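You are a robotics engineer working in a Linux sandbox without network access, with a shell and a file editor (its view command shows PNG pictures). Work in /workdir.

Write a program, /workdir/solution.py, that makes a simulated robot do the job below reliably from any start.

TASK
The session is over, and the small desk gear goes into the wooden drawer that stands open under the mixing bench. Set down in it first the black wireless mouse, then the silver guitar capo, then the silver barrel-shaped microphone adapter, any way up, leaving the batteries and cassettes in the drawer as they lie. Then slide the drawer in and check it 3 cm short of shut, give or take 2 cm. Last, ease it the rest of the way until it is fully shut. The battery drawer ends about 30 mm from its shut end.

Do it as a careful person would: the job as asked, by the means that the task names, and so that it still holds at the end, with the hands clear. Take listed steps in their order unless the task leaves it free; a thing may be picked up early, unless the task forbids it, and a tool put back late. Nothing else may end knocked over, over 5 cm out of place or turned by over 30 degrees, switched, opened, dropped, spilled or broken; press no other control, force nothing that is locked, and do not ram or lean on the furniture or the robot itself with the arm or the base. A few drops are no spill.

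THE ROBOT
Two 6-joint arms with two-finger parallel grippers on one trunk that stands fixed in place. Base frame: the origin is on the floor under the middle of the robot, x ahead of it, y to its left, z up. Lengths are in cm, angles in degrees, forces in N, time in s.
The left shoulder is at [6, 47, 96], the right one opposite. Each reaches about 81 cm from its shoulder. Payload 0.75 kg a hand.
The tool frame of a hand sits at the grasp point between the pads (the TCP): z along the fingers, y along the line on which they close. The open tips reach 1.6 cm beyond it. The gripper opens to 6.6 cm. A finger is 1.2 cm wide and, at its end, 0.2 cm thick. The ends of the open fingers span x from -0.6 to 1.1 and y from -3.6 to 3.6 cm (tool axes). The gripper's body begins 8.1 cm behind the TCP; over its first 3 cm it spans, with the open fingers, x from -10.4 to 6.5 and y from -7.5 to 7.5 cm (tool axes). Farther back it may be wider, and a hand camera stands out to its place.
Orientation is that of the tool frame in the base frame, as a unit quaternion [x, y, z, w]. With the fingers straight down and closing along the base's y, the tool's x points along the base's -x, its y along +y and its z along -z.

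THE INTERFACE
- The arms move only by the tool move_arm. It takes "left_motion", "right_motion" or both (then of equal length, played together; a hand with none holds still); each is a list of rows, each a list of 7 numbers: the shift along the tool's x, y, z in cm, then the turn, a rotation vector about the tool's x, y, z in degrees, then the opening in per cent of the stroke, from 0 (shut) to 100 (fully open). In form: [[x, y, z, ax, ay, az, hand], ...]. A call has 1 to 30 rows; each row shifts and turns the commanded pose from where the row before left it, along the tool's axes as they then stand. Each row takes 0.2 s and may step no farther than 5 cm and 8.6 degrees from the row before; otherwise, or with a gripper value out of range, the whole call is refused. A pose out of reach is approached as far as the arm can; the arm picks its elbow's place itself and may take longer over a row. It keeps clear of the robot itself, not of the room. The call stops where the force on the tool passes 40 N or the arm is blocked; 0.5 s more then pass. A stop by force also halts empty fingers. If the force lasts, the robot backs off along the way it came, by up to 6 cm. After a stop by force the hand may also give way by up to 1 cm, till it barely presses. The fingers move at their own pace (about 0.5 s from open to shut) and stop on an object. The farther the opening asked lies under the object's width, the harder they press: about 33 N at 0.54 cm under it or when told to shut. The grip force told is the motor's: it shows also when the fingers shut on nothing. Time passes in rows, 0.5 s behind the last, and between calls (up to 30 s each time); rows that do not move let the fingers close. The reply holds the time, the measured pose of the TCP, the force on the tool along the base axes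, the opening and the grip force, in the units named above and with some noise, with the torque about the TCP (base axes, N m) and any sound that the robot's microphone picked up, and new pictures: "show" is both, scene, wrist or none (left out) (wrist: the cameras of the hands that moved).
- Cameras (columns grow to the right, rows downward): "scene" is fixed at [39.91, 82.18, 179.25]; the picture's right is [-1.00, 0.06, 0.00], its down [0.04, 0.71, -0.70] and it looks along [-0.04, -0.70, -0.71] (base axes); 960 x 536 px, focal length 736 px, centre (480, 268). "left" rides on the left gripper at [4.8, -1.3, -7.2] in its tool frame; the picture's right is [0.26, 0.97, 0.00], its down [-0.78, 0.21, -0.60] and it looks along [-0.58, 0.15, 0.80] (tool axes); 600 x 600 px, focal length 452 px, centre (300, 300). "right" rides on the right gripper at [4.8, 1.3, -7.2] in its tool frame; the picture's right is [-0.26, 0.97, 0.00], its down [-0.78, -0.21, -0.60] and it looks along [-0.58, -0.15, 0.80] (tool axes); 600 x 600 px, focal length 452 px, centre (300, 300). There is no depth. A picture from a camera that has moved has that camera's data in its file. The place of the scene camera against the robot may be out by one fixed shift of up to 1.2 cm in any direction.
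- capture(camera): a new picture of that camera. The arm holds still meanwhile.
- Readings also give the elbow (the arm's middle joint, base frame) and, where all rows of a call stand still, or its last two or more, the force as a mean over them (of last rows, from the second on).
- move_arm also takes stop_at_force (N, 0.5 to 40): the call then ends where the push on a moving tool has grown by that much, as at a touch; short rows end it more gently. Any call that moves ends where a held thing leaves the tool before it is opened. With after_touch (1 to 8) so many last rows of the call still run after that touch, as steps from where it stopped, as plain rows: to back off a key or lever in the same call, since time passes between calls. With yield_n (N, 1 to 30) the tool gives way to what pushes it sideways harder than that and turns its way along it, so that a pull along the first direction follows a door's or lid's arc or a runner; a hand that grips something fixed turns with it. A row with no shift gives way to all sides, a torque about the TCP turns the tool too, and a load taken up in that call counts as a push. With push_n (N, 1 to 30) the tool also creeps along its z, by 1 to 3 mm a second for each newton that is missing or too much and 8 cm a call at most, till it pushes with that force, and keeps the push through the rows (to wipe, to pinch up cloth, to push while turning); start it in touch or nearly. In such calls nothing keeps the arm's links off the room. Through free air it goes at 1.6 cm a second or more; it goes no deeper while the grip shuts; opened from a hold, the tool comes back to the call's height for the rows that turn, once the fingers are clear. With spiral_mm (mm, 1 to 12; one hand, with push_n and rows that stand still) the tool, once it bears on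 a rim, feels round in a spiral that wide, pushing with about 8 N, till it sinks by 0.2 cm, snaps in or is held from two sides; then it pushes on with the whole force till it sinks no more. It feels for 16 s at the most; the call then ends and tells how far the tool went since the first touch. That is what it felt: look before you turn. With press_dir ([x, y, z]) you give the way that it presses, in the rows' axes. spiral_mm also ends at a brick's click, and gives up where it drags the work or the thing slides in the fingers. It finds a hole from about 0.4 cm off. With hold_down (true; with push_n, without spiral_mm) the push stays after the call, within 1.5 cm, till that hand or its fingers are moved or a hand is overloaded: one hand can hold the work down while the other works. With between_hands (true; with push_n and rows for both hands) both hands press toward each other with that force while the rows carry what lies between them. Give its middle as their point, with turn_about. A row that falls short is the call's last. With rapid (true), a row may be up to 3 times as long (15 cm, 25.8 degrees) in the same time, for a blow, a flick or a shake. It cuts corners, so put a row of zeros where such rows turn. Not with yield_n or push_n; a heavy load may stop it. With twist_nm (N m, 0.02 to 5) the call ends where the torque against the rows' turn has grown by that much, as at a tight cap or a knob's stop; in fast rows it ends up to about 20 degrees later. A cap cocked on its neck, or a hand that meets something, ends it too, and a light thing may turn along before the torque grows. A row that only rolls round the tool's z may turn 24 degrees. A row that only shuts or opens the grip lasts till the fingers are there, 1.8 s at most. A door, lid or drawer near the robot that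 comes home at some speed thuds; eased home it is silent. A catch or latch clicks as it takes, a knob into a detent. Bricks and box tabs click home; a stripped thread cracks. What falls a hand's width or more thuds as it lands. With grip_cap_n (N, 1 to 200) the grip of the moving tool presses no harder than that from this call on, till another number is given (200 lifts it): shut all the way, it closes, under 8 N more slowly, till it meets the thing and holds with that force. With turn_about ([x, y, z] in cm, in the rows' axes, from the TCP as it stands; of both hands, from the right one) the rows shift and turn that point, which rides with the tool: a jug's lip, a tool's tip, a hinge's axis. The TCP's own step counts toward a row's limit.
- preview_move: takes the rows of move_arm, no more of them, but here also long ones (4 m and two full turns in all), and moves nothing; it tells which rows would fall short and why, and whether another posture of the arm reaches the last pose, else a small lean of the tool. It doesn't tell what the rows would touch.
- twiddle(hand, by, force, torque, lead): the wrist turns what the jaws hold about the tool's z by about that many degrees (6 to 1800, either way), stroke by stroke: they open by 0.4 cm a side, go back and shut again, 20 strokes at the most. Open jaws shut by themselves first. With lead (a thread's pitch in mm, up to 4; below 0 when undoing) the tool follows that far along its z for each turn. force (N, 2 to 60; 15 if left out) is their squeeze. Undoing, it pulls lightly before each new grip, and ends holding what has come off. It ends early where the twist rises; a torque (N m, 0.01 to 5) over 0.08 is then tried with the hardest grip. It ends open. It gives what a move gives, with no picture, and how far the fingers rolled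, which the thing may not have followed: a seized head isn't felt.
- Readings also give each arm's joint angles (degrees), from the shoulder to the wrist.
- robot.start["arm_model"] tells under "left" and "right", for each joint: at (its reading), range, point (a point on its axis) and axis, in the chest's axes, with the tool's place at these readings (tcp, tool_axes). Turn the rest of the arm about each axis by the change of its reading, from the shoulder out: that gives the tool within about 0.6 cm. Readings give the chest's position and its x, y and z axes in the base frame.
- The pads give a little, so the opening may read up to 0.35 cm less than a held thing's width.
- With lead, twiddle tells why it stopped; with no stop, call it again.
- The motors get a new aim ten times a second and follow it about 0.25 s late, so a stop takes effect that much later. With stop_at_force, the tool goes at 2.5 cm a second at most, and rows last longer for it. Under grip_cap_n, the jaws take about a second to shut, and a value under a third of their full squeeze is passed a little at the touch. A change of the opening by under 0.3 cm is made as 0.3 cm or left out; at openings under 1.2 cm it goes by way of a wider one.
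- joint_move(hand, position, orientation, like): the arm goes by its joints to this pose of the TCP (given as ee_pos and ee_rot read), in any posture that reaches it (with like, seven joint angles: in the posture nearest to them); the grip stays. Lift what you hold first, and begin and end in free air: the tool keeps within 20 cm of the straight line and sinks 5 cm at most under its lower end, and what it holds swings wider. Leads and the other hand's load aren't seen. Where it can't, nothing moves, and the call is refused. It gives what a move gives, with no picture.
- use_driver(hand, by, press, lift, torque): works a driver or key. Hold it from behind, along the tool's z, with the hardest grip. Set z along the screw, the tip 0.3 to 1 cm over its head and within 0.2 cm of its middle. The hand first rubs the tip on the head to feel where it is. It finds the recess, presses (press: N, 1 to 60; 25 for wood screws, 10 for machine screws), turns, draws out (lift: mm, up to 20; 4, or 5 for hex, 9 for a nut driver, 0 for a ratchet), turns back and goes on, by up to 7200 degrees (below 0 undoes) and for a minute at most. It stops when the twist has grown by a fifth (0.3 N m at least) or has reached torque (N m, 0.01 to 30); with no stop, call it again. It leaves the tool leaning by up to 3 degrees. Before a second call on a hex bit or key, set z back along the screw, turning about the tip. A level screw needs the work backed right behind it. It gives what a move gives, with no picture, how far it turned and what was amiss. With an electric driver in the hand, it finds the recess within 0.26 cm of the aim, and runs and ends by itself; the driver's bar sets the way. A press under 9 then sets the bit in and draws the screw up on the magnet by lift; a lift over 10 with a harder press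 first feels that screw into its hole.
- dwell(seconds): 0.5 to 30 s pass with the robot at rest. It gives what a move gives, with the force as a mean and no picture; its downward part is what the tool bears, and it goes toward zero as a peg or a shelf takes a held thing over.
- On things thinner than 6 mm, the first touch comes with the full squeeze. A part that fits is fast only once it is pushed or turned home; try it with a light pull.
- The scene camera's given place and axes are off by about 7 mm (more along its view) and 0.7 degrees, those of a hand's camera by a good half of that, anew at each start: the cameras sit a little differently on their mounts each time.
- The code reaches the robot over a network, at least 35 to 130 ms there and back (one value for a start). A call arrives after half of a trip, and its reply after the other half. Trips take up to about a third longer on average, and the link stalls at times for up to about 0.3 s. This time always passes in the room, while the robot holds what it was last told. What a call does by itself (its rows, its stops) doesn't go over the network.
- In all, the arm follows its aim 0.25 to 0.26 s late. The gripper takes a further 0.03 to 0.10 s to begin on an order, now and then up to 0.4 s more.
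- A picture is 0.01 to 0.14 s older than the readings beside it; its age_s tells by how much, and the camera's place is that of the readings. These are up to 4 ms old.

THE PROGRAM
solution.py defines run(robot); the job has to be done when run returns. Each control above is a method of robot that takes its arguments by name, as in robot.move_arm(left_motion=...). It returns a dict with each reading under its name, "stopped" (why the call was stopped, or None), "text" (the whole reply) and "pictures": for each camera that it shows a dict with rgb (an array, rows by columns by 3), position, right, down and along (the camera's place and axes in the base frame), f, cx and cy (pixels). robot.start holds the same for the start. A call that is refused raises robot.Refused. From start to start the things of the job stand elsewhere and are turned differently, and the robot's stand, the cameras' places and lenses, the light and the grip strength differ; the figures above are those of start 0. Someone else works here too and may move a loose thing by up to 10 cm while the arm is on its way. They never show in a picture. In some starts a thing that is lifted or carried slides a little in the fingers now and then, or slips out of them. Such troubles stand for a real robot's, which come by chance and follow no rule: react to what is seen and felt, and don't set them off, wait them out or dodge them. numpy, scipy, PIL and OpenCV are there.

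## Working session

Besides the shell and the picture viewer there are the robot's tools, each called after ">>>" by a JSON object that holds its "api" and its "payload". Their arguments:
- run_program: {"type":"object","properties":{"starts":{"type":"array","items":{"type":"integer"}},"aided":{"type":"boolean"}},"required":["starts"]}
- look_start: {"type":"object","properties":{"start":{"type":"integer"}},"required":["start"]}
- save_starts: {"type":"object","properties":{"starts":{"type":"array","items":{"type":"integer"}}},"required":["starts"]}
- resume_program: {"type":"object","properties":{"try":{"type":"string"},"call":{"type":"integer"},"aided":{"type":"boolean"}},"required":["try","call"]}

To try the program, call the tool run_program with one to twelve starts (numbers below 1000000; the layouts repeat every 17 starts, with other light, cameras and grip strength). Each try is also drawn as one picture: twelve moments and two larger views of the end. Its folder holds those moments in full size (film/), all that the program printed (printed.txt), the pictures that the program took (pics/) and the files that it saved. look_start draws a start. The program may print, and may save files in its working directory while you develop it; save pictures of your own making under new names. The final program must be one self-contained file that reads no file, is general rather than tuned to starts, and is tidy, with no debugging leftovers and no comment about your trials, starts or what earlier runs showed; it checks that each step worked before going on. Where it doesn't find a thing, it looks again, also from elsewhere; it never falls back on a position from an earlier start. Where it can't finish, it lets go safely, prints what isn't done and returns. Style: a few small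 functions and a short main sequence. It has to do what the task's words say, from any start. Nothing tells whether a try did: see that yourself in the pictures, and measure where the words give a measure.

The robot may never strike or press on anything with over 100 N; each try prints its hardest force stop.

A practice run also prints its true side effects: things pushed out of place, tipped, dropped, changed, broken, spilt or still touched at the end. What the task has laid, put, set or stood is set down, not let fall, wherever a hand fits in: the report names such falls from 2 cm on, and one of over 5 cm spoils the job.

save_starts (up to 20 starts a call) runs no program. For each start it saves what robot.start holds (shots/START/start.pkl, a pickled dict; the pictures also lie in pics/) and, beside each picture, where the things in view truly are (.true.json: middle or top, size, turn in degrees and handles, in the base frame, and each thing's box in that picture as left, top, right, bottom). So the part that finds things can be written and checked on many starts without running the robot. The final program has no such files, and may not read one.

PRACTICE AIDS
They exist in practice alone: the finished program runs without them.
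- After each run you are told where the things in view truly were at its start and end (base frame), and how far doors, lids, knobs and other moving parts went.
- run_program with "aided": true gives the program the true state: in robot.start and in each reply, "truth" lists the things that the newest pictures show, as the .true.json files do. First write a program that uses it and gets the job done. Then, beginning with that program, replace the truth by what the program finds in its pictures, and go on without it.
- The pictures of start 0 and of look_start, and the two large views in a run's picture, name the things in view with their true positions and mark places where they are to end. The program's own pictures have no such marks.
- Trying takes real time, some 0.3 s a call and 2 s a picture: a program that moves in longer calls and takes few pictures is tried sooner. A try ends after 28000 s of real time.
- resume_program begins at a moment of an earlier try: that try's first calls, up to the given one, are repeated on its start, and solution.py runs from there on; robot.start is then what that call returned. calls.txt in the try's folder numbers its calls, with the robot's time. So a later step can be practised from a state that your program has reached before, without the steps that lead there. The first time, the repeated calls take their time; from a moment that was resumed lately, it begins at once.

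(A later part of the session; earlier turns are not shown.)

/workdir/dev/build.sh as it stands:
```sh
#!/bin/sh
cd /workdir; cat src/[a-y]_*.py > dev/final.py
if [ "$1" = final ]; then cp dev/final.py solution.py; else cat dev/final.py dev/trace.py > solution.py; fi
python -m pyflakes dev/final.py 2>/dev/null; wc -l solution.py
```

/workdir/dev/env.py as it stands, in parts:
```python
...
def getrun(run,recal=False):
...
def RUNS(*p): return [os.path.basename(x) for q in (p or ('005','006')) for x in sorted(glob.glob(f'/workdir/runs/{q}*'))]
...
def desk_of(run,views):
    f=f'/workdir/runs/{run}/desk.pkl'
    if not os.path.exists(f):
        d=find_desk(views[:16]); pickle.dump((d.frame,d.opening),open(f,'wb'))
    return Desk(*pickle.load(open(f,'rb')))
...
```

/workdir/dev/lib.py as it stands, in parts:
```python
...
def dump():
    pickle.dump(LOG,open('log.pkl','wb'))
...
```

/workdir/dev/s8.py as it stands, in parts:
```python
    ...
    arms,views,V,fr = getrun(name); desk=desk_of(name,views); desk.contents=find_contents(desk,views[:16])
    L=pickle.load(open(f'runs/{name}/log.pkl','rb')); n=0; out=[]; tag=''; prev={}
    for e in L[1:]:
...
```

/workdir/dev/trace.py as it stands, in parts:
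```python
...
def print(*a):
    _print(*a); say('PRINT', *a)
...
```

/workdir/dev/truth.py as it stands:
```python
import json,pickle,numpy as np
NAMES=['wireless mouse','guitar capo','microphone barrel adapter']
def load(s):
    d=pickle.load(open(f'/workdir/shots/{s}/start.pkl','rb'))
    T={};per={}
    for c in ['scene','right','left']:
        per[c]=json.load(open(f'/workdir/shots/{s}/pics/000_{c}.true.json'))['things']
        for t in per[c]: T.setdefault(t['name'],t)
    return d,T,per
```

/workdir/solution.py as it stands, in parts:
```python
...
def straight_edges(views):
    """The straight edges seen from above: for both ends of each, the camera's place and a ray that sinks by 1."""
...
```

>>> {"api": "run_program", "payload": {"starts": [110,111,112,113,114,115]}}

```text
start 110: the program ran to its end; ended at 547 s after 250 calls; force stops 0; side effects: none; picture: runs/020_start110/film.png
truly, at the start (base frame, cm): wireless mouse middle [55.8, 29.5, 85.5], turned -108.0 degrees; battery drawer tray top [49.8, 2.0, 71.6], turned -90.0 degrees; guitar capo middle [64.3, -10.5, 84.6], turned 83.0 degrees; microphone barrel adapter middle [57.1, -18.5, 84.9], turned 80.0 degrees; battery drawer middle [44.0, 2.0, 73.6], slid to 22.0 (shut 0.0, open 30.0); rechargeable cell middle [34.5, 3.8, 72.3], turned -81.0 degrees; rechargeable cell middle [37.9, 4.3, 72.3], turned -81.0 degrees; rechargeable cell middle [41.0, 4.0, 72.3], turned -93.0 degrees; rechargeable cell middle [44.2, 4.3, 72.3], turned -83.0 degrees; rechargeable cell middle [47.2, 3.8, 72.3], turned -85.0 degrees; cassette middle [55.9, -10.1, 72.1], turned -88.0 degrees; rechargeable cell middle [34.7, 11.3, 72.3], turned -90.0 degrees; rechargeable cell middle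 [37.9, 11.2, 72.3], turned -81.0 degrees; rechargeable cell middle [41.5, 11.3, 72.3], turned -94.0 degrees; rechargeable cell middle [44.4, 11.2, 72.3], turned -99.0 degrees; cassette middle [55.7, 2.4, 72.1], turned -90.0 degrees
truly, at the end (base frame, cm): battery drawer middle [66.0, 2.0, 73.6], slid to -0.0 (shut 0.0, open 30.0); arranger keyboard octave two d key middle [38.1, -53.6, 74.3], turned to -0.0 degrees (shut 0.0, open 3.0); arranger keyboard octave two c key middle [38.7, -51.2, 74.3], turned to -0.0 degrees (shut 0.0, open 3.0); arranger keyboard octave two c sharp key middle [41.7, -52.5, 75.2], turned to -0.0 degrees (shut 0.0, open 3.0); arranger keyboard octave two d sharp key middle [41.7, -54.7, 75.2], turned to -0.0 degrees (shut 0.0, open 3.0); arranger keyboard octave two e key middle [38.7, -56.0, 74.3], turned to -0.0 degrees (shut 0.0, open 3.0); arranger keyboard pitch bend lever middle [39.0, -45.0, 74.1], turned to -0.0 degrees (shut 0.0, open 42.0); arranger keyboard octave two f key middle [38.7, -57.9, 74.3], turned to -0.0 degrees (shut 0.0, open 3.0); arranger keyboard octave two f sharp key middle [41.7, -59.2, 75.2], turned to -0.0 degrees (shut 0.0, open 3.0); arranger keyboard octave two g key middle [38.1, -60.3, 74.3], turned to -0.0 degrees (shut 0.0, open 3.0); arranger keyboard octave two g sharp key middle [41.7, -61.4, 75.2], turned to -0.0 degrees (shut 0.0, open 3.0); arranger keyboard octave two a key middle [38.1, -62.6, 74.3], turned to -0.0 degrees (shut 0.0, open 3.0); arranger keyboard octave two a sharp key middle [41.7, -63.7, 75.2], turned to -0.0 degrees (shut 0.0, open 3.0); arranger keyboard octave two b key middle [38.7, -64.9, 74.3], turned to -0.0 degrees (shut 0.0, open 3.0); arranger keyboard octave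 three c key middle [38.7, -66.9, 74.3], turned to -0.0 degrees (shut 0.0, open 3.0); arranger keyboard playback button middle [53.0, -52.3, 76.9], slid to -0.0 (shut 0.0, open 0.3)
truly, parts that move: battery drawer slides from 0 (shut) to 300 (open) mm: 220 at the start, -0 to 220 on the way, -0 at the end; arranger keyboard octave two c key turns from 0 (shut) to 3 (open) degrees: -0 at the start, -0 to -0 on the way, -0 at the end; arranger keyboard octave two c sharp key turns from 0 (shut) to 3 (open) degrees: -0 at the start, -0 to -0 on the way, -0 at the end; arranger keyboard pitch bend lever turns from 0 (shut) to 42 (open) degrees: -0 at the start, -0 to -0 on the way, -0 at the end; arranger keyboard octave two d key turns from 0 (shut) to 3 (open) degrees: -0 at the start, -0 to -0 on the way, -0 at the end; arranger keyboard octave two d sharp key turns from 0 (shut) to 3 (open) degrees: -0 at the start, -0 to -0 on the way, -0 at the end; arranger keyboard octave two e key turns from 0 (shut) to 3 (open) degrees: -0 at the start, -0 to -0 on the way, -0 at the end; arranger keyboard octave two f key turns from 0 (shut) to 3 (open) degrees: -0 at the start, -0 to -0 on the way, -0 at the end
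mouse: set down in the drawer
capo: set down in the drawer
adapter: set down in the drawer
drawer: halted 3.3 cm short of shut
drawer: shut

start 111: the program ran to its end; ended at 542 s after 259 calls; force stops 1, the hardest at 40 N; side effects: none; picture: runs/020_start111/film.png
truly, at the start (base frame, cm): wireless mouse middle [43.3, 48.9, 85.5], turned -160.0 degrees; battery drawer tray top [55.0, 29.6, 71.6], turned -45.0 degrees; guitar capo middle [69.0, 44.4, 84.6], turned 65.0 degrees; microphone barrel adapter middle [70.6, 27.7, 84.9], turned 145.0 degrees; battery drawer middle [50.9, 25.5, 73.6], slid to 22.0 (shut 0.0, open 30.0); rechargeable cell middle [42.9, 20.0, 72.3], turned -36.0 degrees; rechargeable cell middle [37.7, 25.4, 72.3], turned -45.0 degrees; rechargeable cell middle [44.9, 22.7, 72.3], turned -36.0 degrees; rechargeable cell middle [35.3, 32.8, 72.3], turned -56.0 degrees; rechargeable cell middle [37.7, 34.9, 72.3], turned -40.0 degrees; rechargeable cell middle [40.1, 27.6, 72.3], turned -36.0 degrees; rechargeable cell middle [33.2, 30.1, 72.3], turned -49.0 degrees; rechargeable cell middle [40.2, 37.2, 72.3], turned -36.0 degrees; rechargeable cell middle [42.4, 39.3, 72.3], turned -37.0 degrees; rechargeable cell middle [47.4, 24.8, 72.3], turned -48.0 degrees; rechargeable cell middle [42.6, 30.3, 72.3], turned -49.0 degrees
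truly, at the end (base frame, cm): battery drawer middle [66.5, 41.0, 73.6], slid to -0.0 (shut 0.0, open 30.0); tone channel fader middle [49.6, 79.8, 91.1], slid to 0.0 (shut 0.0, open 6.0); phono channel fader middle [46.3, 83.1, 91.1], slid to 0.0 (shut 0.0, open 6.0); recorder record button middle [65.0, 62.7, 89.8], slid to -0.0 (shut 0.0, open 0.3); tape channel fader middle [43.0, 86.4, 91.1], slid to 0.0 (shut 0.0, open 6.0); recorder play button middle [66.9, 60.8, 89.8], slid to -0.0 (shut 0.0, open 0.3); master fader middle [58.7, 77.1, 91.1], slid to 4.5 (shut 0.0, open 6.0); recorder rewind button middle [68.8, 58.9, 89.8], slid to -0.0 (shut 0.0, open 0.3); drums channel fader middle [39.7, 89.7, 91.1], slid to 0.0 (shut 0.0, open 6.0)
truly, parts that move: battery drawer slides from 0 (shut) to 300 (open) mm: 220 at the start, -0 to 220 on the way, -0 at the end; tone channel fader slides from 0 (shut) to 60 (open) mm: 0 at the start, 0 to 0 on the way, 0 at the end; phono channel fader slides from 0 (shut) to 60 (open) mm: 0 at the start, 0 to 0 on the way, 0 at the end; recorder record button slides from 0 (shut) to 3 (open) mm: -0 at the start, -0 to -0 on the way, -0 at the end; tape channel fader slides from 0 (shut) to 60 (open) mm: 0 at the start, 0 to 0 on the way, 0 at the end; recorder play button slides from 0 (shut) to 3 (open) mm: -0 at the start, -0 to -0 on the way, -0 at the end; recorder rewind button slides from 0 (shut) to 3 (open) mm: -0 at the start, -0 to -0 on the way, -0 at the end; recorder fast forward button slides from 0 (shut) to 3 (open) mm: -0 at the start, -0 to -0 on the way, -0 at the end
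mouse: set down in the drawer
capo: set down in the drawer
adapter: set down in the drawer
drawer: halted 1.4 cm short of shut
drawer: shut

start 112: the program ran to its end; ended at 543 s after 250 calls; force stops 0; side effects: none; picture: runs/020_start112/film.png
truly, at the start (base frame, cm): wireless mouse middle [61.5, 23.8, 85.5], turned -150.0 degrees; battery drawer tray top [49.8, -3.0, 71.6], turned -90.0 degrees; guitar capo middle [66.0, -14.0, 84.6], turned -17.0 degrees; microphone barrel adapter middle [57.0, -17.6, 84.9], turned -122.0 degrees; battery drawer middle [44.0, -3.0, 73.6], slid to 22.0 (shut 0.0, open 30.0); rechargeable cell middle [34.5, -1.2, 72.3], turned -81.0 degrees; rechargeable cell middle [37.9, -0.7, 72.3], turned -81.0 degrees; rechargeable cell middle [41.0, -1.0, 72.3], turned -93.0 degrees; rechargeable cell middle [44.2, -0.7, 72.3], turned -83.0 degrees; rechargeable cell middle [47.2, -1.2, 72.3], turned -85.0 degrees; rechargeable cell middle [34.7, 6.3, 72.3], turned -90.0 degrees; rechargeable cell middle [37.9, 6.2, 72.3], turned -81.0 degrees; rechargeable cell middle [41.5, 6.3, 72.3], turned -94.0 degrees; rechargeable cell middle [44.4, 6.2, 72.3], turned -99.0 degrees; cassette middle [55.9, -15.0, 72.1], turned -88.0 degrees; rechargeable cell middle [47.9, 5.7, 72.3], turned -97.0 degrees
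truly, at the end (base frame, cm): wireless mouse middle [63.4, -10.7, 73.1], turned -177.0 degrees; guitar capo middle [67.0, -18.4, 72.2], turned -42.0 degrees; microphone barrel adapter middle [58.7, -17.9, 72.5], turned -4.0 degrees; battery drawer middle [66.0, -3.0, 73.6], slid to -0.0 (shut 0.0, open 30.0); arranger keyboard pitch bend lever middle [39.0, -50.0, 74.1], turned to -0.0 degrees (shut 0.0, open 42.0); arranger keyboard octave two c key middle [38.7, -56.2, 74.3], turned to -0.0 degrees (shut 0.0, open 3.0); arranger keyboard octave two d key middle [38.1, -58.6, 74.3], turned to -0.0 degrees (shut 0.0, open 3.0); arranger keyboard octave two c sharp key middle [41.7, -57.5, 75.2], turned to -0.0 degrees (shut 0.0, open 3.0); arranger keyboard octave two d sharp key middle [41.7, -59.7, 75.2], turned to -0.0 degrees (shut 0.0, open 3.0); arranger keyboard octave two e key middle [38.7, -61.0, 74.3], turned to -0.0 degrees (shut 0.0, open 3.0); arranger keyboard octave two f key middle [38.7, -62.9, 74.3], turned to -0.0 degrees (shut 0.0, open 3.0); arranger keyboard octave two f sharp key middle [41.7, -64.2, 75.2], turned to -0.0 degrees (shut 0.0, open 3.0); arranger keyboard octave two g key middle [38.1, -65.3, 74.3], turned to -0.0 degrees (shut 0.0, open 3.0); arranger keyboard octave two g sharp key middle [41.7, -66.4, 75.2], turned to -0.0 degrees (shut 0.0, open 3.0); keyboard volume knob middle [53.0, -46.0, 77.4], turned to 135.0 degrees (shut 0.0, open 270.0); arranger keyboard octave two a key middle [38.1, -67.5, 74.3], turned to -0.0 degrees (shut 0.0, open 3.0)
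truly, parts that move: battery drawer slides from 0 (shut) to 300 (open) mm: 220 at the start, -0 to 220 on the way, -0 at the end; arranger keyboard pitch bend lever turns from 0 (shut) to 42 (open) degrees: -0 at the start, -0 to -0 on the way, -0 at the end; arranger keyboard octave two c key turns from 0 (shut) to 3 (open) degrees: -0 at the start, -0 to -0 on the way, -0 at the end; arranger keyboard octave two c sharp key turns from 0 (shut) to 3 (open) degrees: -0 at the start, -0 to -0 on the way, -0 at the end; arranger keyboard record button slides from 0 (shut) to 3 (open) mm: -0 at the start, -0 to -0 on the way, -0 at the end; arranger keyboard playback button slides from 0 (shut) to 3 (open) mm: -0 at the start, -0 to -0 on the way, -0 at the end; arranger keyboard octave two g sharp key turns from 0 (shut) to 3 (open) degrees: -0 at the start, -0 to -0 on the way, -0 at the end; arranger keyboard octave two a sharp key turns from 0 (shut) to 3 (open) degrees: -0 at the start, -0 to -0 on the way, -0 at the end
mouse: set down in the drawer
capo: set down in the drawer
adapter: set down in the drawer
drawer: halted 3.5 cm short of shut
drawer: shut

start 113: the program ran to its end; ended at 539 s after 247 calls; force stops 0; side effects: none; picture: runs/020_start113/film.png
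truly, at the start (base frame, cm): wireless mouse middle [55.6, 28.2, 85.5], turned 167.0 degrees; battery drawer tray top [49.8, 2.0, 71.6], turned -90.0 degrees; guitar capo middle [55.9, 11.5, 84.6], turned 10.0 degrees; microphone barrel adapter middle [64.8, -11.6, 84.9], turned 141.0 degrees; battery drawer middle [44.0, 2.0, 73.6], slid to 22.0 (shut 0.0, open 30.0); rechargeable cell middle [34.5, 3.8, 72.3], turned -81.0 degrees; rechargeable cell middle [37.9, 4.3, 72.3], turned -81.0 degrees; rechargeable cell middle [41.0, 4.0, 72.3], turned -93.0 degrees; rechargeable cell middle [44.2, 4.3, 72.3], turned -83.0 degrees; rechargeable cell middle [34.8, 17.8, 72.3], turned -94.0 degrees; rechargeable cell middle [38.2, 18.2, 72.3], turned -101.0 degrees; rechargeable cell middle [47.2, 3.8, 72.3], turned -85.0 degrees; rechargeable cell middle [41.4, 18.0, 72.3], turned -85.0 degrees; rechargeable cell middle [44.7, 17.9, 72.3], turned -81.0 degrees; rechargeable cell middle [34.7, 11.3, 72.3], turned -90.0 degrees; rechargeable cell middle [37.9, 11.2, 72.3], turned -81.0 degrees
truly, at the end (base frame, cm): battery drawer middle [66.0, 2.0, 73.6], slid to -0.0 (shut 0.0, open 30.0); arranger keyboard octave two d key middle [38.1, -53.6, 74.3], turned to -0.0 degrees (shut 0.0, open 3.0); arranger keyboard octave two c key middle [38.7, -51.2, 74.3], turned to -0.0 degrees (shut 0.0, open 3.0); arranger keyboard octave two c sharp key middle [41.7, -52.5, 75.2], turned to -0.0 degrees (shut 0.0, open 3.0); arranger keyboard octave two d sharp key middle [41.7, -54.7, 75.2], turned to -0.0 degrees (shut 0.0, open 3.0); arranger keyboard octave two e key middle [38.7, -56.0, 74.3], turned to -0.0 degrees (shut 0.0, open 3.0); arranger keyboard octave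 two f key middle [38.7, -57.9, 74.3], turned to -0.0 degrees (shut 0.0, open 3.0); arranger keyboard pitch bend lever middle [39.0, -45.0, 74.1], turned to -0.0 degrees (shut 0.0, open 42.0); arranger keyboard octave two f sharp key middle [41.7, -59.2, 75.2], turned to -0.0 degrees (shut 0.0, open 3.0); arranger keyboard octave two g key middle [38.1, -60.3, 74.3], turned to -0.0 degrees (shut 0.0, open 3.0); arranger keyboard octave two g sharp key middle [41.7, -61.4, 75.2], turned to -0.0 degrees (shut 0.0, open 3.0); arranger keyboard octave two a key middle [38.1, -62.5, 74.3], turned to -0.0 degrees (shut 0.0, open 3.0); arranger keyboard octave two a sharp key middle [41.7, -63.7, 75.2], turned to -0.0 degrees (shut 0.0, open 3.0); arranger keyboard octave two b key middle [38.7, -64.9, 74.3], turned to -0.0 degrees (shut 0.0, open 3.0); arranger keyboard octave three c key middle [38.7, -66.9, 74.3], turned to -0.0 degrees (shut 0.0, open 3.0); arranger keyboard playback button middle [53.0, -52.3, 76.9], slid to -0.0 (shut 0.0, open 0.3)
truly, parts that move: battery drawer slides from 0 (shut) to 300 (open) mm: 220 at the start, -0 to 220 on the way, -0 at the end; arranger keyboard next voice button slides from 0 (shut) to 3 (open) mm: -0 at the start, -0 to -0 on the way, -0 at the end; tone channel fader slides from 0 (shut) to 60 (open) mm: 0 at the start, 0 to 0 on the way, 0 at the end; phono channel fader slides from 0 (shut) to 60 (open) mm: 0 at the start, 0 to 0 on the way, 0 at the end; recorder record button slides from 0 (shut) to 3 (open) mm: -0 at the start, -0 to -0 on the way, -0 at the end; tape channel fader slides from 0 (shut) to 60 (open) mm: 0 at the start, 0 to 0 on the way, 0 at the end; recorder play button slides from 0 (shut) to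 3 (open) mm: -0 at the start, -0 to -0 on the way, -0 at the end; master fader slides from 0 (shut) to 60 (open) mm: 45 at the start, 45 to 45 on the way, 45 at the end
mouse: set down in the drawer
capo: set down in the drawer
adapter: set down in the drawer
drawer: halted 3.0 cm short of shut
drawer: shut

start 114: the program ran to its end; ended at 837 s after 382 calls; force stops 0; side effects: none; picture: runs/020_start114/film.png
truly, at the start (base frame, cm): wireless mouse middle [62.3, 9.1, 85.5], turned 157.0 degrees; battery drawer tray top [54.8, -13.0, 71.6], turned -90.0 degrees; guitar capo middle [68.4, -16.9, 84.6], turned 99.0 degrees; microphone barrel adapter middle [70.5, -27.0, 84.9], turned 133.0 degrees; battery drawer middle [49.0, -13.0, 73.6], slid to 22.0 (shut 0.0, open 30.0); rechargeable cell middle [39.5, -11.2, 72.3], turned -81.0 degrees; rechargeable cell middle [42.9, -10.7, 72.3], turned -81.0 degrees; rechargeable cell middle [46.0, -11.0, 72.3], turned -93.0 degrees; rechargeable cell middle [49.2, -10.7, 72.3], turned -83.0 degrees; rechargeable cell middle [39.7, -3.7, 72.3], turned -90.0 degrees; rechargeable cell middle [42.9, -3.8, 72.3], turned -81.0 degrees; rechargeable cell middle [52.2, -11.2, 72.3], turned -85.0 degrees; rechargeable cell middle [46.5, -3.7, 72.3], turned -94.0 degrees; adapter drawer middle [71.0, 77.0, 73.6], slid to 0.0 (shut 0.0, open 30.0)
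truly, at the end (base frame, cm): battery drawer middle [71.0, -13.0, 73.6], slid to -0.0 (shut 0.0, open 30.0); arranger keyboard pitch bend lever middle [44.0, -60.0, 74.1], turned to -0.0 degrees (shut 0.0, open 42.0); arranger keyboard octave two c key middle [43.7, -66.2, 74.3], turned to -0.0 degrees (shut 0.0, open 3.0); arranger keyboard octave two d key middle [43.1, -68.6, 74.3], turned to -0.0 degrees (shut 0.0, open 3.0); arranger keyboard octave two c sharp key middle [46.7, -67.5, 75.2], turned to -0.0 degrees (shut 0.0, open 3.0); arranger keyboard octave two d sharp key middle [46.7, -69.7, 75.2], turned to -0.0 degrees (shut 0.0, open 3.0); arranger keyboard octave two e key middle [43.7, -71.0, 74.3], turned to -0.0 degrees (shut 0.0, open 3.0); keyboard volume knob middle [58.0, -56.0, 77.4], turned to 135.0 degrees (shut 0.0, open 270.0); arranger keyboard octave two f key middle [43.7, -72.9, 74.3], turned to -0.0 degrees (shut 0.0, open 3.0); arranger keyboard record button middle [58.0, -62.5, 76.9], slid to -0.0 (shut 0.0, open 0.3); arranger keyboard octave two g key middle [43.1, -75.3, 74.3], turned to -0.0 degrees (shut 0.0, open 3.0); arranger keyboard octave two f sharp key middle [46.7, -74.2, 75.2], turned to -0.0 degrees (shut 0.0, open 3.0)
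truly, parts that move: battery drawer slides from 0 (shut) to 300 (open) mm: 220 at the start, -0 to 220 on the way, -0 at the end; adapter drawer slides from 0 (shut) to 300 (open) mm: 0 at the start, 0 to 0 on the way, 0 at the end; arranger keyboard pitch bend lever turns from 0 (shut) to 42 (open) degrees: -0 at the start, -0 to -0 on the way, -0 at the end; arranger keyboard octave two c key turns from 0 (shut) to 3 (open) degrees: -0 at the start, -0 to -0 on the way, -0 at the end; arranger keyboard octave two d key turns from 0 (shut) to 3 (open) degrees: -0 at the start, -0 to -0 on the way, -0 at the end; arranger keyboard octave two c sharp key turns from 0 (shut) to 3 (open) degrees: -0 at the start, -0 to -0 on the way, -0 at the end; arranger keyboard octave two d sharp key turns from 0 (shut) to 3 (open) degrees: -0 at the start, -0 to -0 on the way, -0 at the end; arranger keyboard octave two e key turns from 0 (shut) to 3 (open) degrees: -0 at the start, -0 to -0 on the way, -0 at the end
mouse: set down in the drawer, but not seen there
capo: set down in the drawer
adapter: set down in the drawer
drawer: halted 2.1 cm short of shut
drawer: shut

start 115: the program ran to its end; ended at 773 s after 376 calls; force stops 4, the hardest at 40 N; side effects: none; picture: runs/020_start115/film.png
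truly, at the start (base frame, cm): wireless mouse middle [61.7, 3.6, 85.5], turned -161.0 degrees; battery drawer tray top [54.8, -3.0, 71.6], turned -90.0 degrees; guitar capo middle [58.7, -6.9, 84.6], turned -5.0 degrees; microphone barrel adapter middle [61.7, -23.5, 84.9], turned 58.0 degrees; battery drawer middle [49.0, -3.0, 73.6], slid to 22.0 (shut 0.0, open 30.0); rechargeable cell middle [39.8, 12.8, 72.3], turned -94.0 degrees; rechargeable cell middle [39.7, 6.3, 72.3], turned -90.0 degrees; rechargeable cell middle [43.2, 13.2, 72.3], turned -101.0 degrees; rechargeable cell middle [42.9, 6.2, 72.3], turned -81.0 degrees; rechargeable cell middle [46.4, 13.0, 72.3], turned -85.0 degrees; rechargeable cell middle [46.5, 6.3, 72.3], turned -94.0 degrees; rechargeable cell middle [39.5, -1.2, 72.3], turned -81.0 degrees; rechargeable cell middle [49.7, 12.9, 72.3], turned -81.0 degrees; rechargeable cell middle [42.9, -0.7, 72.3], turned -81.0 degrees; rechargeable cell middle [49.4, 6.2, 72.3], turned -99.0 degrees; rechargeable cell middle [46.0, -1.0, 72.3], turned -93.0 degrees
truly, at the end (base frame, cm): wireless mouse middle [70.9, -10.6, 73.1], turned -169.0 degrees; guitar capo middle [64.7, -11.8, 72.2], turned 121.0 degrees; microphone barrel adapter middle [69.0, -18.3, 72.5], turned 7.0 degrees; battery drawer middle [71.0, -3.0, 73.6], slid to -0.0 (shut 0.0, open 30.0); arranger keyboard pitch bend lever middle [44.0, -50.0, 74.1], turned to -0.0 degrees (shut 0.0, open 42.0); arranger keyboard octave two c key middle [43.7, -56.2, 74.3], turned to -0.0 degrees (shut 0.0, open 3.0); arranger keyboard octave two d key middle [43.1, -58.6, 74.3], turned to -0.0 degrees (shut 0.0, open 3.0); arranger keyboard octave two c sharp key middle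 [46.7, -57.5, 75.2], turned to -0.0 degrees (shut 0.0, open 3.0); arranger keyboard octave two e key middle [43.7, -61.0, 74.3], turned to -0.0 degrees (shut 0.0, open 3.0); arranger keyboard octave two d sharp key middle [46.7, -59.7, 75.2], turned to -0.0 degrees (shut 0.0, open 3.0); arranger keyboard octave two f key middle [43.7, -62.9, 74.3], turned to -0.0 degrees (shut 0.0, open 3.0); arranger keyboard octave two g key middle [43.1, -65.3, 74.3], turned to -0.0 degrees (shut 0.0, open 3.0); arranger keyboard octave two f sharp key middle [46.7, -64.2, 75.2], turned to -0.0 degrees (shut 0.0, open 3.0); arranger keyboard octave two a key middle [43.1, -67.5, 74.3], turned to -0.0 degrees (shut 0.0, open 3.0); arranger keyboard octave two g sharp key middle [46.7, -66.4, 75.2], turned to -0.0 degrees (shut 0.0, open 3.0); arranger keyboard octave two a sharp key middle [46.7, -68.7, 75.2], turned to -0.0 degrees (shut 0.0, open 3.0)
truly, parts that move: battery drawer slides from 0 (shut) to 300 (open) mm: 220 at the start, -0 to 220 on the way, -0 at the end; keyboard volume knob turns from 0 (shut) to 270 (open) degrees: 135 at the start, 135 to 135 on the way, 135 at the end; arranger keyboard pitch bend lever turns from 0 (shut) to 42 (open) degrees: -0 at the start, -0 to -0 on the way, -0 at the end; arranger keyboard octave two c key turns from 0 (shut) to 3 (open) degrees: -0 at the start, -0 to -0 on the way, -0 at the end; arranger keyboard octave two d key turns from 0 (shut) to 3 (open) degrees: -0 at the start, -0 to -0 on the way, -0 at the end; arranger keyboard octave two c sharp key turns from 0 (shut) to 3 (open) degrees: -0 at the start, -0 to -0 on the way, -0 at the end; arranger keyboard octave two d sharp key turns from 0 (shut) to 3 (open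) degrees: -0 at the start, -0 to -0 on the way, -0 at the end; arranger keyboard octave two f key turns from 0 (shut) to 3 (open) degrees: -0 at the start, -0 to -0 on the way, -0 at the end
mouse: set down in the drawer
capo: the fingers did not close on it properly; looking again
capo: the fingers did not close on it properly; looking again
capo: it slipped out of the fingers; looking again
capo: it slipped out of the fingers; looking again
capo: set down in the drawer
adapter: set down in the drawer
drawer: halted 3.5 cm short of shut
drawer: shut
```

View /workdir/runs/020_start111/film.png

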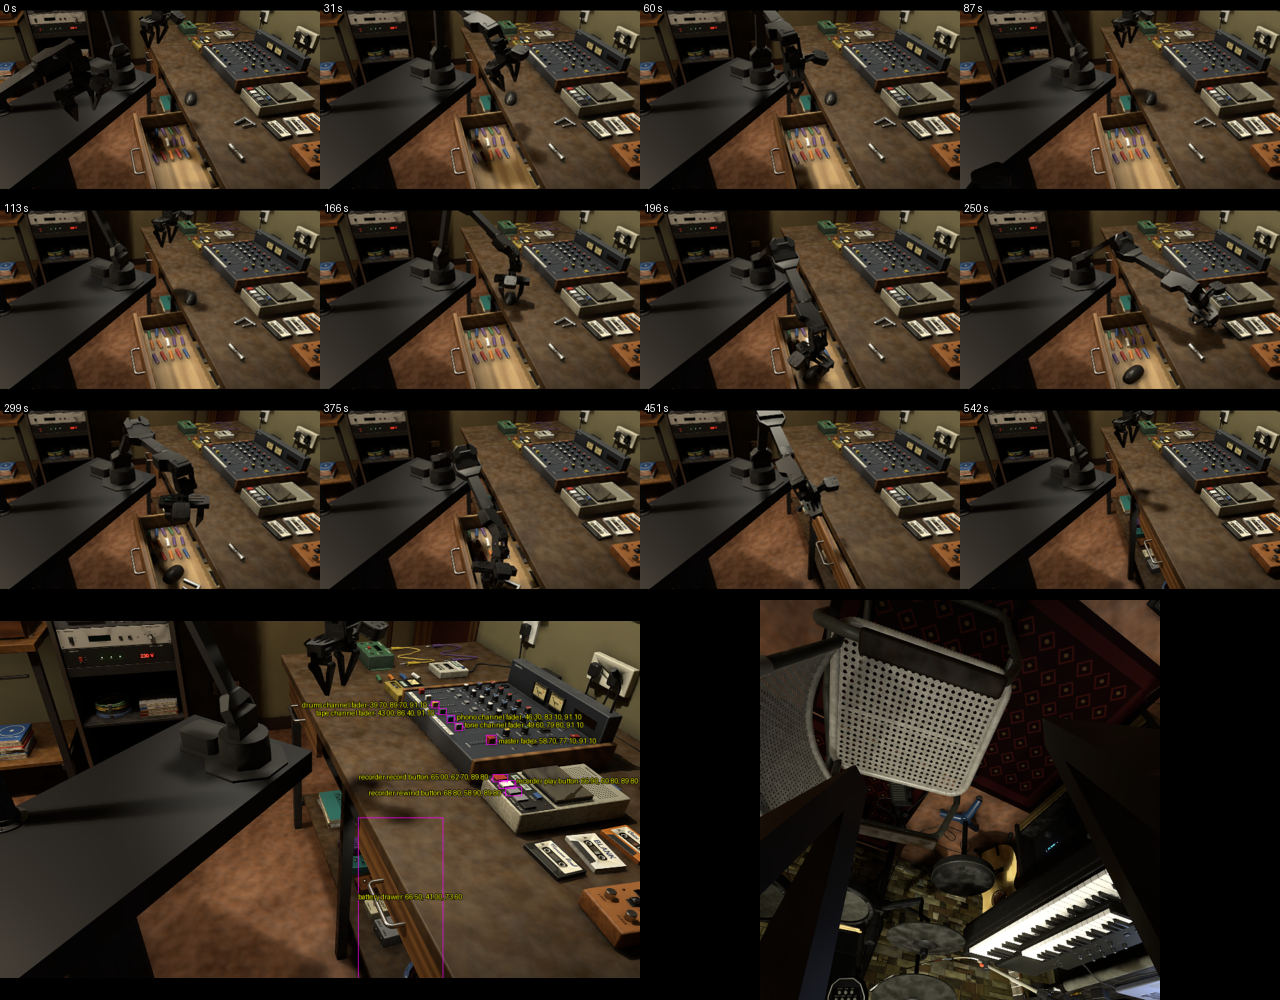

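View /workdir/runs/020_start114/film.png

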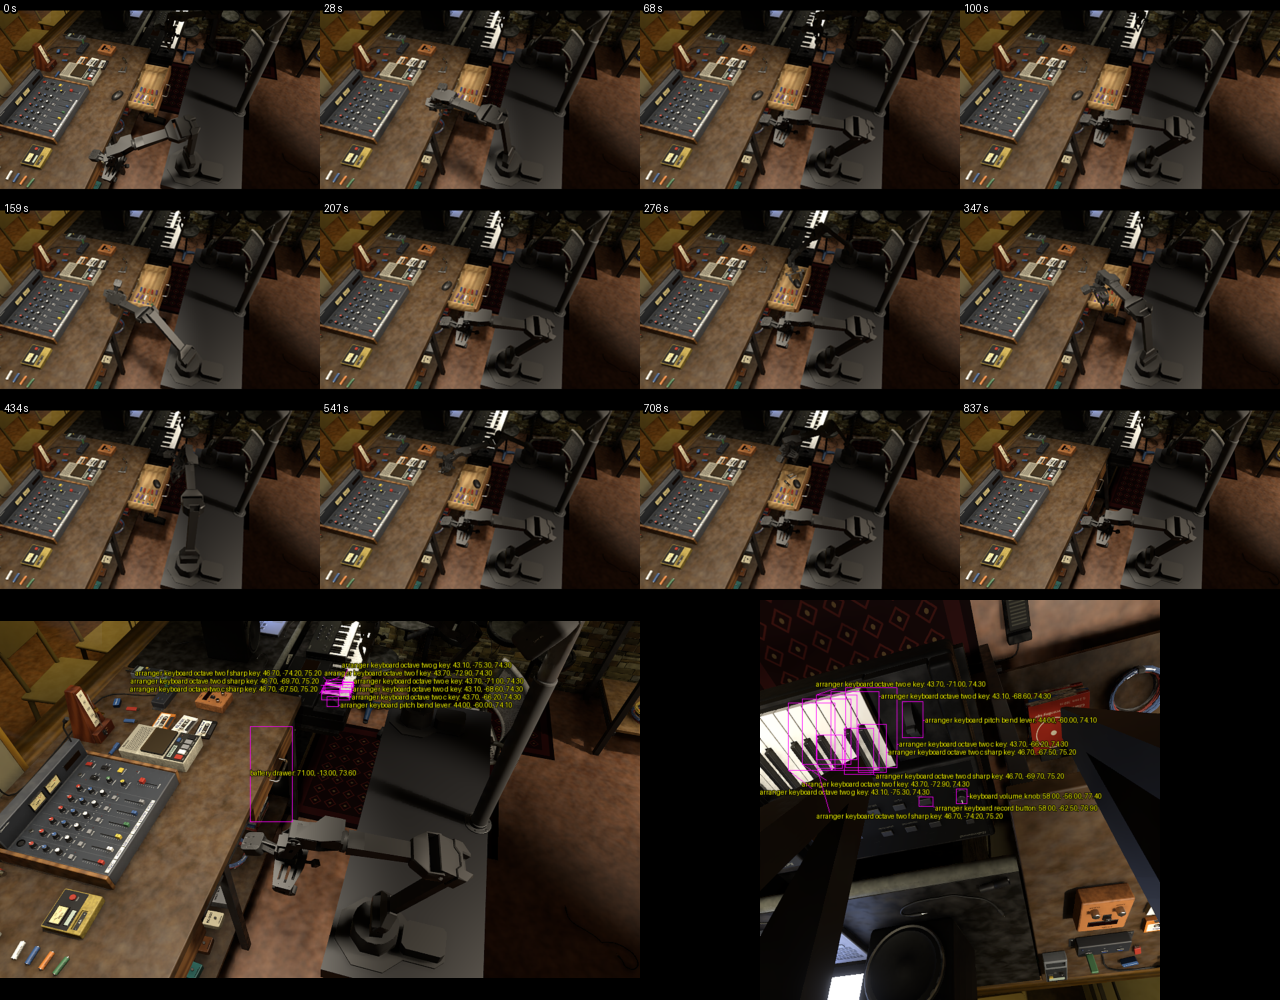

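```bash
cd /workdir && ls runs/020_start111 && ls runs/020_start111/pics | grep png | tr '\n' ' ' && echo && tail -75 runs/020_start111/calls.txt | cut -c1-200
```

```text
calls.txt
film
film.png
pics
printed.txt
solution.py
000_left.png 000_right.png 000_scene.png 012_left.png 015_left.png 017_left.png 020_left.png 022_left.png 025_left.png 027_left.png 030_left.png 038_right.png 040_right.png 043_right.png 046_right.png 048_right.png 051_right.png 053_right.png 056_right.png 062_left.png 064_left.png 068_left.png 113_left.png 115_left.png 118_left.png 120_left.png 124_left.png 170_left.png 172_left.png 174_left.png 177_left.png 180_left.png 225_left.png 227_left.png 242_left.png 244_left.png 292_left.png 295_left.png 
185 374.7 s move_arm
186 375.9 s move_arm
187 377.2 s move_arm
188 378.2 s move_arm
189 380.1 s move_arm
190 382.1 s move_arm
191 383.5 s move_arm
192 388.2 s move_arm
193 388.4 s capture
194 393.1 s move_arm
195 393.4 s capture
196 401.8 s move_arm
197 403.9 s move_arm
198 406.5 s move_arm
199 413.2 s move_arm
200 415.8 s move_arm
201 417.2 s move_arm
202 420.5 s move_arm
203 422.4 s move_arm
204 425.0 s move_arm
205 431.6 s move_arm
206 438.3 s move_arm
207 439.9 s move_arm
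208 440.1 s capture
209 444.5 s move_arm
210 444.6 s capture
211 451.4 s move_arm
212 456.4 s move_arm
213 459.1 s move_arm
214 464.3 s move_arm
215 466.4 s move_arm
216 467.6 s move_arm
217 468.9 s move_arm
218 470.1 s move_arm
219 471.4 s move_arm
220 472.6 s move_arm
221 473.9 s move_arm
222 475.1 s move_arm
223 476.3 s move_arm
224 477.6 s move_arm
225 478.9 s move_arm
226 480.2 s move_arm
227 481.4 s move_arm
228 482.7 s move_arm
229 483.9 s move_arm
230 485.2 s move_arm
231 486.4 s move_arm
232 487.7 s move_arm
233 488.9 s move_arm
234 490.1 s move_arm
235 491.4 s move_arm
236 492.6 s move_arm
237 493.8 s move_arm
238 495.1 s move_arm
239 496.3 s move_arm
240 497.6 s move_arm
241 498.8 s move_arm
242 500.0 s move_arm
243 501.3 s move_arm
244 502.5 s move_arm
245 503.7 s move_arm
246 505.0 s move_arm
247 506.2 s move_arm
248 507.5 s move_arm
249 508.6 s move_arm
250 510.3 s move_arm
251 512.9 s move_arm
252 519.6 s move_arm
253 526.2 s move_arm
254 528.5 s move_arm
255 528.6 s capture
256 533.1 s move_arm
257 533.2 s capture
258 540.0 s move_arm
259 541.7 s move_arm
```

```bash
cd /workdir && python - <<'E'
import cv2,numpy as np
a=[cv2.imread(f'runs/020_start111/pics/{n}_left.png') for n in (242,244,292,295)]
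im=np.vstack([np.hstack(a[:2]),np.hstack(a[2:])])
cv2.imwrite('dev/m1.png',(255*(im/255)**0.6).astype(np.uint8))
E
cat runs/020_start111/pics/242_left.json; ls runs/020_start111/film; head -5 runs/020_start111/calls.txt
```

```text
{"position": [46.46, 29.15, 104.17], "right": [0.706, 0.6959, 0.1317], "down": [0.6344, -0.704, 0.3194], "along": [0.3149, -0.142, -0.9385], "f": 452.3, "cx": 300.0, "cy": 300.0, "age_s": 0.021}00_0s.png
01_31s.png
02_60s.png
03_87s.png
04_113s.png
05_166s.png
06_196s.png
07_250s.png
08_299s.png
09_375s.png
10_451s.png
11_542s.png
1 2.8 s move_arm
2 9.5 s move_arm
3 12.9 s move_arm
4 19.6 s move_arm
5 22.6 s move_arm
```

View /workdir/dev/m1.png

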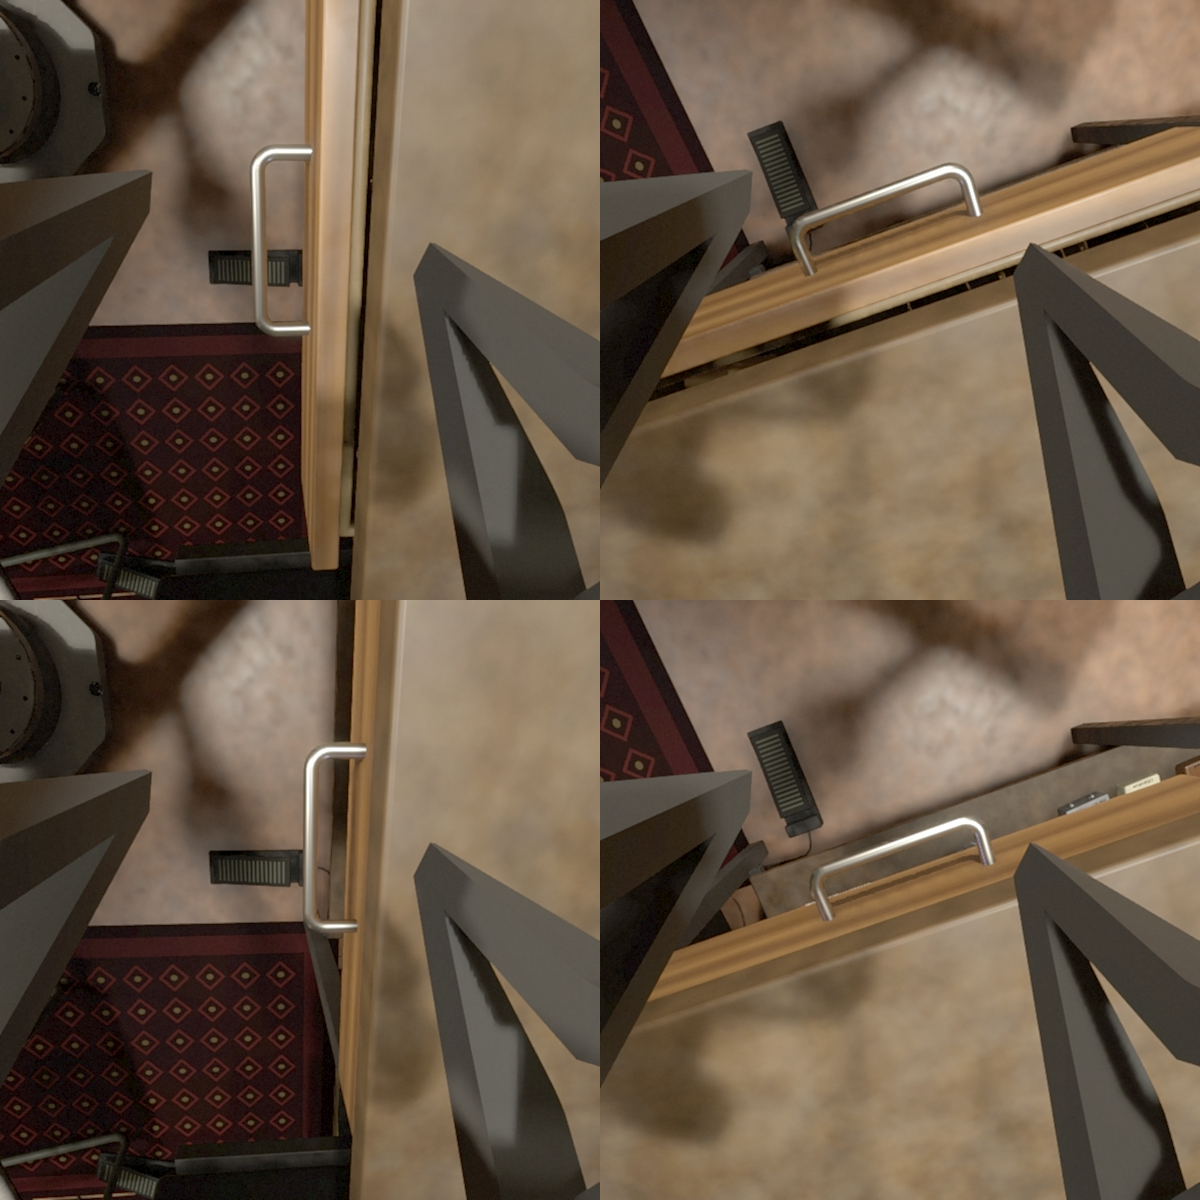

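```bash
cd /workdir && cp solution.py dev/final_020.py && cp -r src dev/src_020 && dev/build.sh && cat dev/trace.py | head -70; grep -l measure_opening dev/*.py | grep -v final
```

```text
1171 solution.py


# ======== development tracing
import pickle, time, sys, traceback
np.set_printoptions(precision=2, suppress=True, linewidth=170)
_LOG = []; _OUT = open('out.txt', 'w'); _T = [0.0]; _N = [0]; _print = print
def say(*a):
    _print('%3d %5.0f' % (_N[0], _T[0]), *a, file=_OUT, flush=True); _LOG.append(('say', ' '.join(map(str, a)), None))
def print(*a):
    _print(*a); say('PRINT', *a)
class Rec:
    def __init__(self, robot):
        self.r, self.start, self.Refused = robot, robot.start, robot.Refused
        _LOG.append(('start', {}, dict(robot.start)))
    def __getattr__(self, name):
        def call(**kw):
            reply = getattr(self.r, name)(**kw); _N[0] += 1; _T[0] = reply.get('t', _T[0])
            _LOG.append((name, kw, dict(reply)))
            t = reply.get('text', '').lower()
            if 'heard' in t: say('   HEARD', t[t.index('heard'):][:20].split(chr(10))[0])
            if reply.get('stopped'):
                side = 'left' if 'left_motion' in kw else 'right'
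                say('   STOP', reply['stopped'][:20], reply['stopped'][30:85], 'bend', reply[side + '_joint angles'][3])
            return reply
        return call
def _ypr(P):
    a = Rotation.from_matrix(P[:3, :3] @ np.diag([-1, 1, -1])).as_euler('ZXY', degrees=True); return np.array([a[0], -a[2], a[1]]).round()
def _p(P): return '(%.1f %.1f %.1f %.0f%s)' % (*P[:3, 3], heading(P), (' flipped' if np.linalg.det(P) < 0 else '') + (' tilt %.0f' % np.degrees(np.arccos(min(P[2, 2], 1))) if P[2, 2] < 0.999 else ''))
def _wrap(owner, name, before=None, after=None):
    f = owner[name] if isinstance(owner, dict) else getattr(owner, name)
    def g(*a, **k):
        if before: before(*a, **k)
        r = f(*a, **k)
        if after: after(r, *a, **k)
        return r
    owner.__setitem__(name, g) if isinstance(owner, dict) else setattr(owner, name, g)
_G = globals(); _M = []
_wrap(_G, 'survey', lambda *a: say('look survey'))
_wrap(_G, 'look_at', lambda arm, t: say('look at', t))
_wrap(_G, 'calibrate', None, lambda r, arms, v: (say('pairs', r, arms[0].error, arms[1].error), np.save('cal.npy', [a.error for a in arms])))
_wrap(_G, 'find_desk', None, lambda d, v: d and (say('desk', _p(d.frame), d.opening.round(1)), pickle.dump((d.frame, d.opening), open('desk.pkl', 'wb'))))
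_wrap(_G, 'find_contents', None, lambda r, *a: say('contents', [np.ravel(b[:2]) for p, b in r]))
_wrap(_G, 'match', None, lambda r, d, th, v, g, rad, spin, tilt=0: _M.append(r) if rad > 1.3 else say(' hover match %.2f' % r[1], _p(r[0])))
_wrap(_G, 'find_thing', lambda *a: _M.clear(), lambda r, d, th, v: (say('find', th.name, r and _p(d.poses[th.name]), '|', *['%.2f%s' % (s, _p(p)) for p, s in sorted(_M, key=lambda m: -m[1])[:3]]), _LOG.append(('found', th.name, dict(d.poses)))))
_wrap(_G, 'transfer', lambda d, th, p, wary: (say('transfer', th.name, p.arm.side, 'relay' if p.helper else '', 'cost %.1f' % p.cost, _ypr(p.grasp), 'w %.1f %.1f' % (p.width, p.opening), '->', _p(p.release @ p.held), _ypr(p.release), 'wary' if wary else ''), say('look hover', th.name)))
_wrap(Arm, 'feel_down', None, lambda r, a, goal: say(' feel', (a.pose() - goal)[:3, 3], a.force(), 'w', a.width()))
_wrap(Push, 'press_home', None, lambda r, p: say(' home', r, '%.2f' % p.reached(), p.arm.force()))
_wrap(Arm, 'grip', None, lambda r, a, o: o == 0 and say(' width', a.width(), a.reply[a.side + '_grip_force']))
_wrap(Push, '__init__', None, lambda r, p, d, a: say('push', a.side, '%.1f' % p.cost, p.values))
_wrap(Push, 'slide', None, lambda r, p, o, pace: say(' slide', o, 'reached %.2f' % p.reached()))
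_wrap(_G, 'measure_opening', None, lambda r, *a: say(' seen %.1f' % r))
_run = run
def run(robot):
    try:
        _run(Rec(robot))
    except Exception:
        say(traceback.format_exc()); raise
    finally:
        say('end'); pickle.dump(_LOG, open('log.pkl', 'wb'))
dev/trace.py
```

>>> {"api": "run_program", "payload": {"starts": [111], "aided": true}}

```text
start 111: the program ran to its end; ended at 549 s after 258 calls; force stops 1, the hardest at 40 N; side effects: none; picture: runs/021_start111/film.png
truly, at the start (base frame, cm): wireless mouse middle [43.3, 48.9, 85.5], turned -160.0 degrees; battery drawer tray top [55.0, 29.6, 71.6], turned -45.0 degrees; guitar capo middle [69.0, 44.4, 84.6], turned 65.0 degrees; microphone barrel adapter middle [70.6, 27.7, 84.9], turned 145.0 degrees; battery drawer middle [50.9, 25.5, 73.6], slid to 22.0 (shut 0.0, open 30.0); rechargeable cell middle [42.9, 20.0, 72.3], turned -36.0 degrees; rechargeable cell middle [37.7, 25.4, 72.3], turned -45.0 degrees; rechargeable cell middle [44.9, 22.7, 72.3], turned -36.0 degrees; rechargeable cell middle [35.3, 32.8, 72.3], turned -56.0 degrees; rechargeable cell middle [37.7, 34.9, 72.3], turned -40.0 degrees; rechargeable cell middle [40.1, 27.6, 72.3], turned -36.0 degrees; rechargeable cell middle [33.2, 30.1, 72.3], turned -49.0 degrees; rechargeable cell middle [40.2, 37.2, 72.3], turned -36.0 degrees; rechargeable cell middle [42.4, 39.3, 72.3], turned -37.0 degrees; rechargeable cell middle [47.4, 24.8, 72.3], turned -48.0 degrees; rechargeable cell middle [42.6, 30.3, 72.3], turned -49.0 degrees
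truly, at the end (base frame, cm): battery drawer middle [66.5, 41.0, 73.6], slid to -0.0 (shut 0.0, open 30.0); tone channel fader middle [49.6, 79.8, 91.1], slid to 0.0 (shut 0.0, open 6.0); phono channel fader middle [46.3, 83.1, 91.1], slid to 0.0 (shut 0.0, open 6.0); recorder record button middle [65.0, 62.7, 89.8], slid to -0.0 (shut 0.0, open 0.3); tape channel fader middle [43.0, 86.4, 91.1], slid to 0.0 (shut 0.0, open 6.0); recorder play button middle [66.9, 60.8, 89.8], slid to -0.0 (shut 0.0, open 0.3); master fader middle [58.7, 77.1, 91.1], slid to 4.5 (shut 0.0, open 6.0); recorder rewind button middle [68.8, 58.9, 89.8], slid to -0.0 (shut 0.0, open 0.3); drums channel fader middle [39.7, 89.7, 91.1], slid to 0.0 (shut 0.0, open 6.0)
truly, parts that move: battery drawer slides from 0 (shut) to 300 (open) mm: 220 at the start, -0 to 220 on the way, -0 at the end; tone channel fader slides from 0 (shut) to 60 (open) mm: 0 at the start, 0 to 0 on the way, 0 at the end; phono channel fader slides from 0 (shut) to 60 (open) mm: 0 at the start, 0 to 0 on the way, 0 at the end; recorder record button slides from 0 (shut) to 3 (open) mm: -0 at the start, -0 to -0 on the way, -0 at the end; tape channel fader slides from 0 (shut) to 60 (open) mm: 0 at the start, 0 to 0 on the way, 0 at the end; recorder play button slides from 0 (shut) to 3 (open) mm: -0 at the start, -0 to -0 on the way, -0 at the end; recorder rewind button slides from 0 (shut) to 3 (open) mm: -0 at the start, -0 to -0 on the way, -0 at the end; recorder fast forward button slides from 0 (shut) to 3 (open) mm: -0 at the start, -0 to -0 on the way, -0 at the end
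mouse: set down in the drawer
capo: set down in the drawer
adapter: set down in the drawer
drawer: halted 1.4 cm short of shut
drawer: shut
```

```bash
cd /workdir && cp dev/final_020.py solution.py && tail -22 runs/021_start111/out.txt | cut -c1-170; ls runs/*/log.pkl | wc -l; cat > dev/u1.py <<'E'
# collect the views of every drawer measurement in logged runs
import sys; sys.path.insert(0,'dev')
from env import *
out=[]
for name in RUNS('005','006','011','012','013','014','018','019','021'):
    if not os.path.exists(f'runs/{name}/log.pkl'): continue
    try:
        arms,views,V,fr=getrun(name); desk=desk_of(name,views)
    except Exception as e: print(name,'skip',repr(e)[:60]); continue
    L=pickle.load(open(f'runs/{name}/log.pkl','rb')); n=0; felt=None
    for e in L[1:]:
        if e[0]=='capture': n+=1
        if e[0]=='say' and e[1].startswith(' slide'): felt=float(e[1].split()[-1])
        if e[0]=='say' and e[1].startswith(' home'): felt=0
        if e[0]=='say' and e[1].startswith(' seen'):
            tr=[t for v in V[n-2:n] for t in v['truth'] or [] if t['name']=='battery drawer']
            out.append((name,desk.frame,straight_edges(views[n-2:n]),float(e[1].split()[1]),felt,tr[0] if tr else None))
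pickle.dump(out,open('dev/halts.pkl','wb')); print(len(out)); print([o[5] for o in out if o[5]][0])
E
OMP_NUM_THREADS=1 timeout 550 python dev/u1.py
```

```text
153   326 transfer adapter left  cost 3.8 [-29.  34.   1.] w 1.8 5.1 -> (59.3 18.8 72.0 20 tilt 6) [20. 28.  0.] wary
153   326 look hover adapter
156   336  hover match 0.66 (70.3 28.0 83.6 -33)
172   355  feel [ 0.22 -0.05 -0.43] [12.  -3.6  0. ] w 5.19
174   359  width 1.66 28.7
194   390  feel [ 0.31 -0.18 -0.83] [0.3 1.3 1.4] w 1.66
199   398 look at [59.26 18.78 71.6 ]
204   410 find adapter (59.6 18.3 71.6 19) | 0.57(45.3 18.7 71.8 -47) 0.55(59.6 18.3 71.6 19) 0.55(59.6 18.3 71.5 -161)
204   410 PRINT adapter: set down in the drawer
204   410 push left 1.0 [10.44 75.77 -5.69 27.51  0.38 54.74]
204   410 push right 296.7 [-18.    78.    -0.94  32.31   0.5   70.  ]
210   436  slide 6.3 reached 6.37
211   440  slide 3.3 reached 3.26
213   444 look at [52.35 27.59 80.3 ]
219   464  seen 1.4
219   464 PRINT drawer: halted 1.4 cm short of shut
224   486  slide 1.5 reached 1.53
248   515  home True -0.25 [-26.2  -3.5  11.1]
250   520 look at [52.35 27.59 80.3 ]
256   540  seen -0.0
256   540 PRINT drawer: shut
258   549 end
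45
56
{'name': 'battery drawer', 'centre': [62.8, -18.0, 73.6], 'handles': [[44.1, -18.0, 75.0]], 'moves': 'slides', 'axis': [-1.0, 0.0, 0.0], 'now': 3.27, 'shut_open': [0.0, 30.0]}
```

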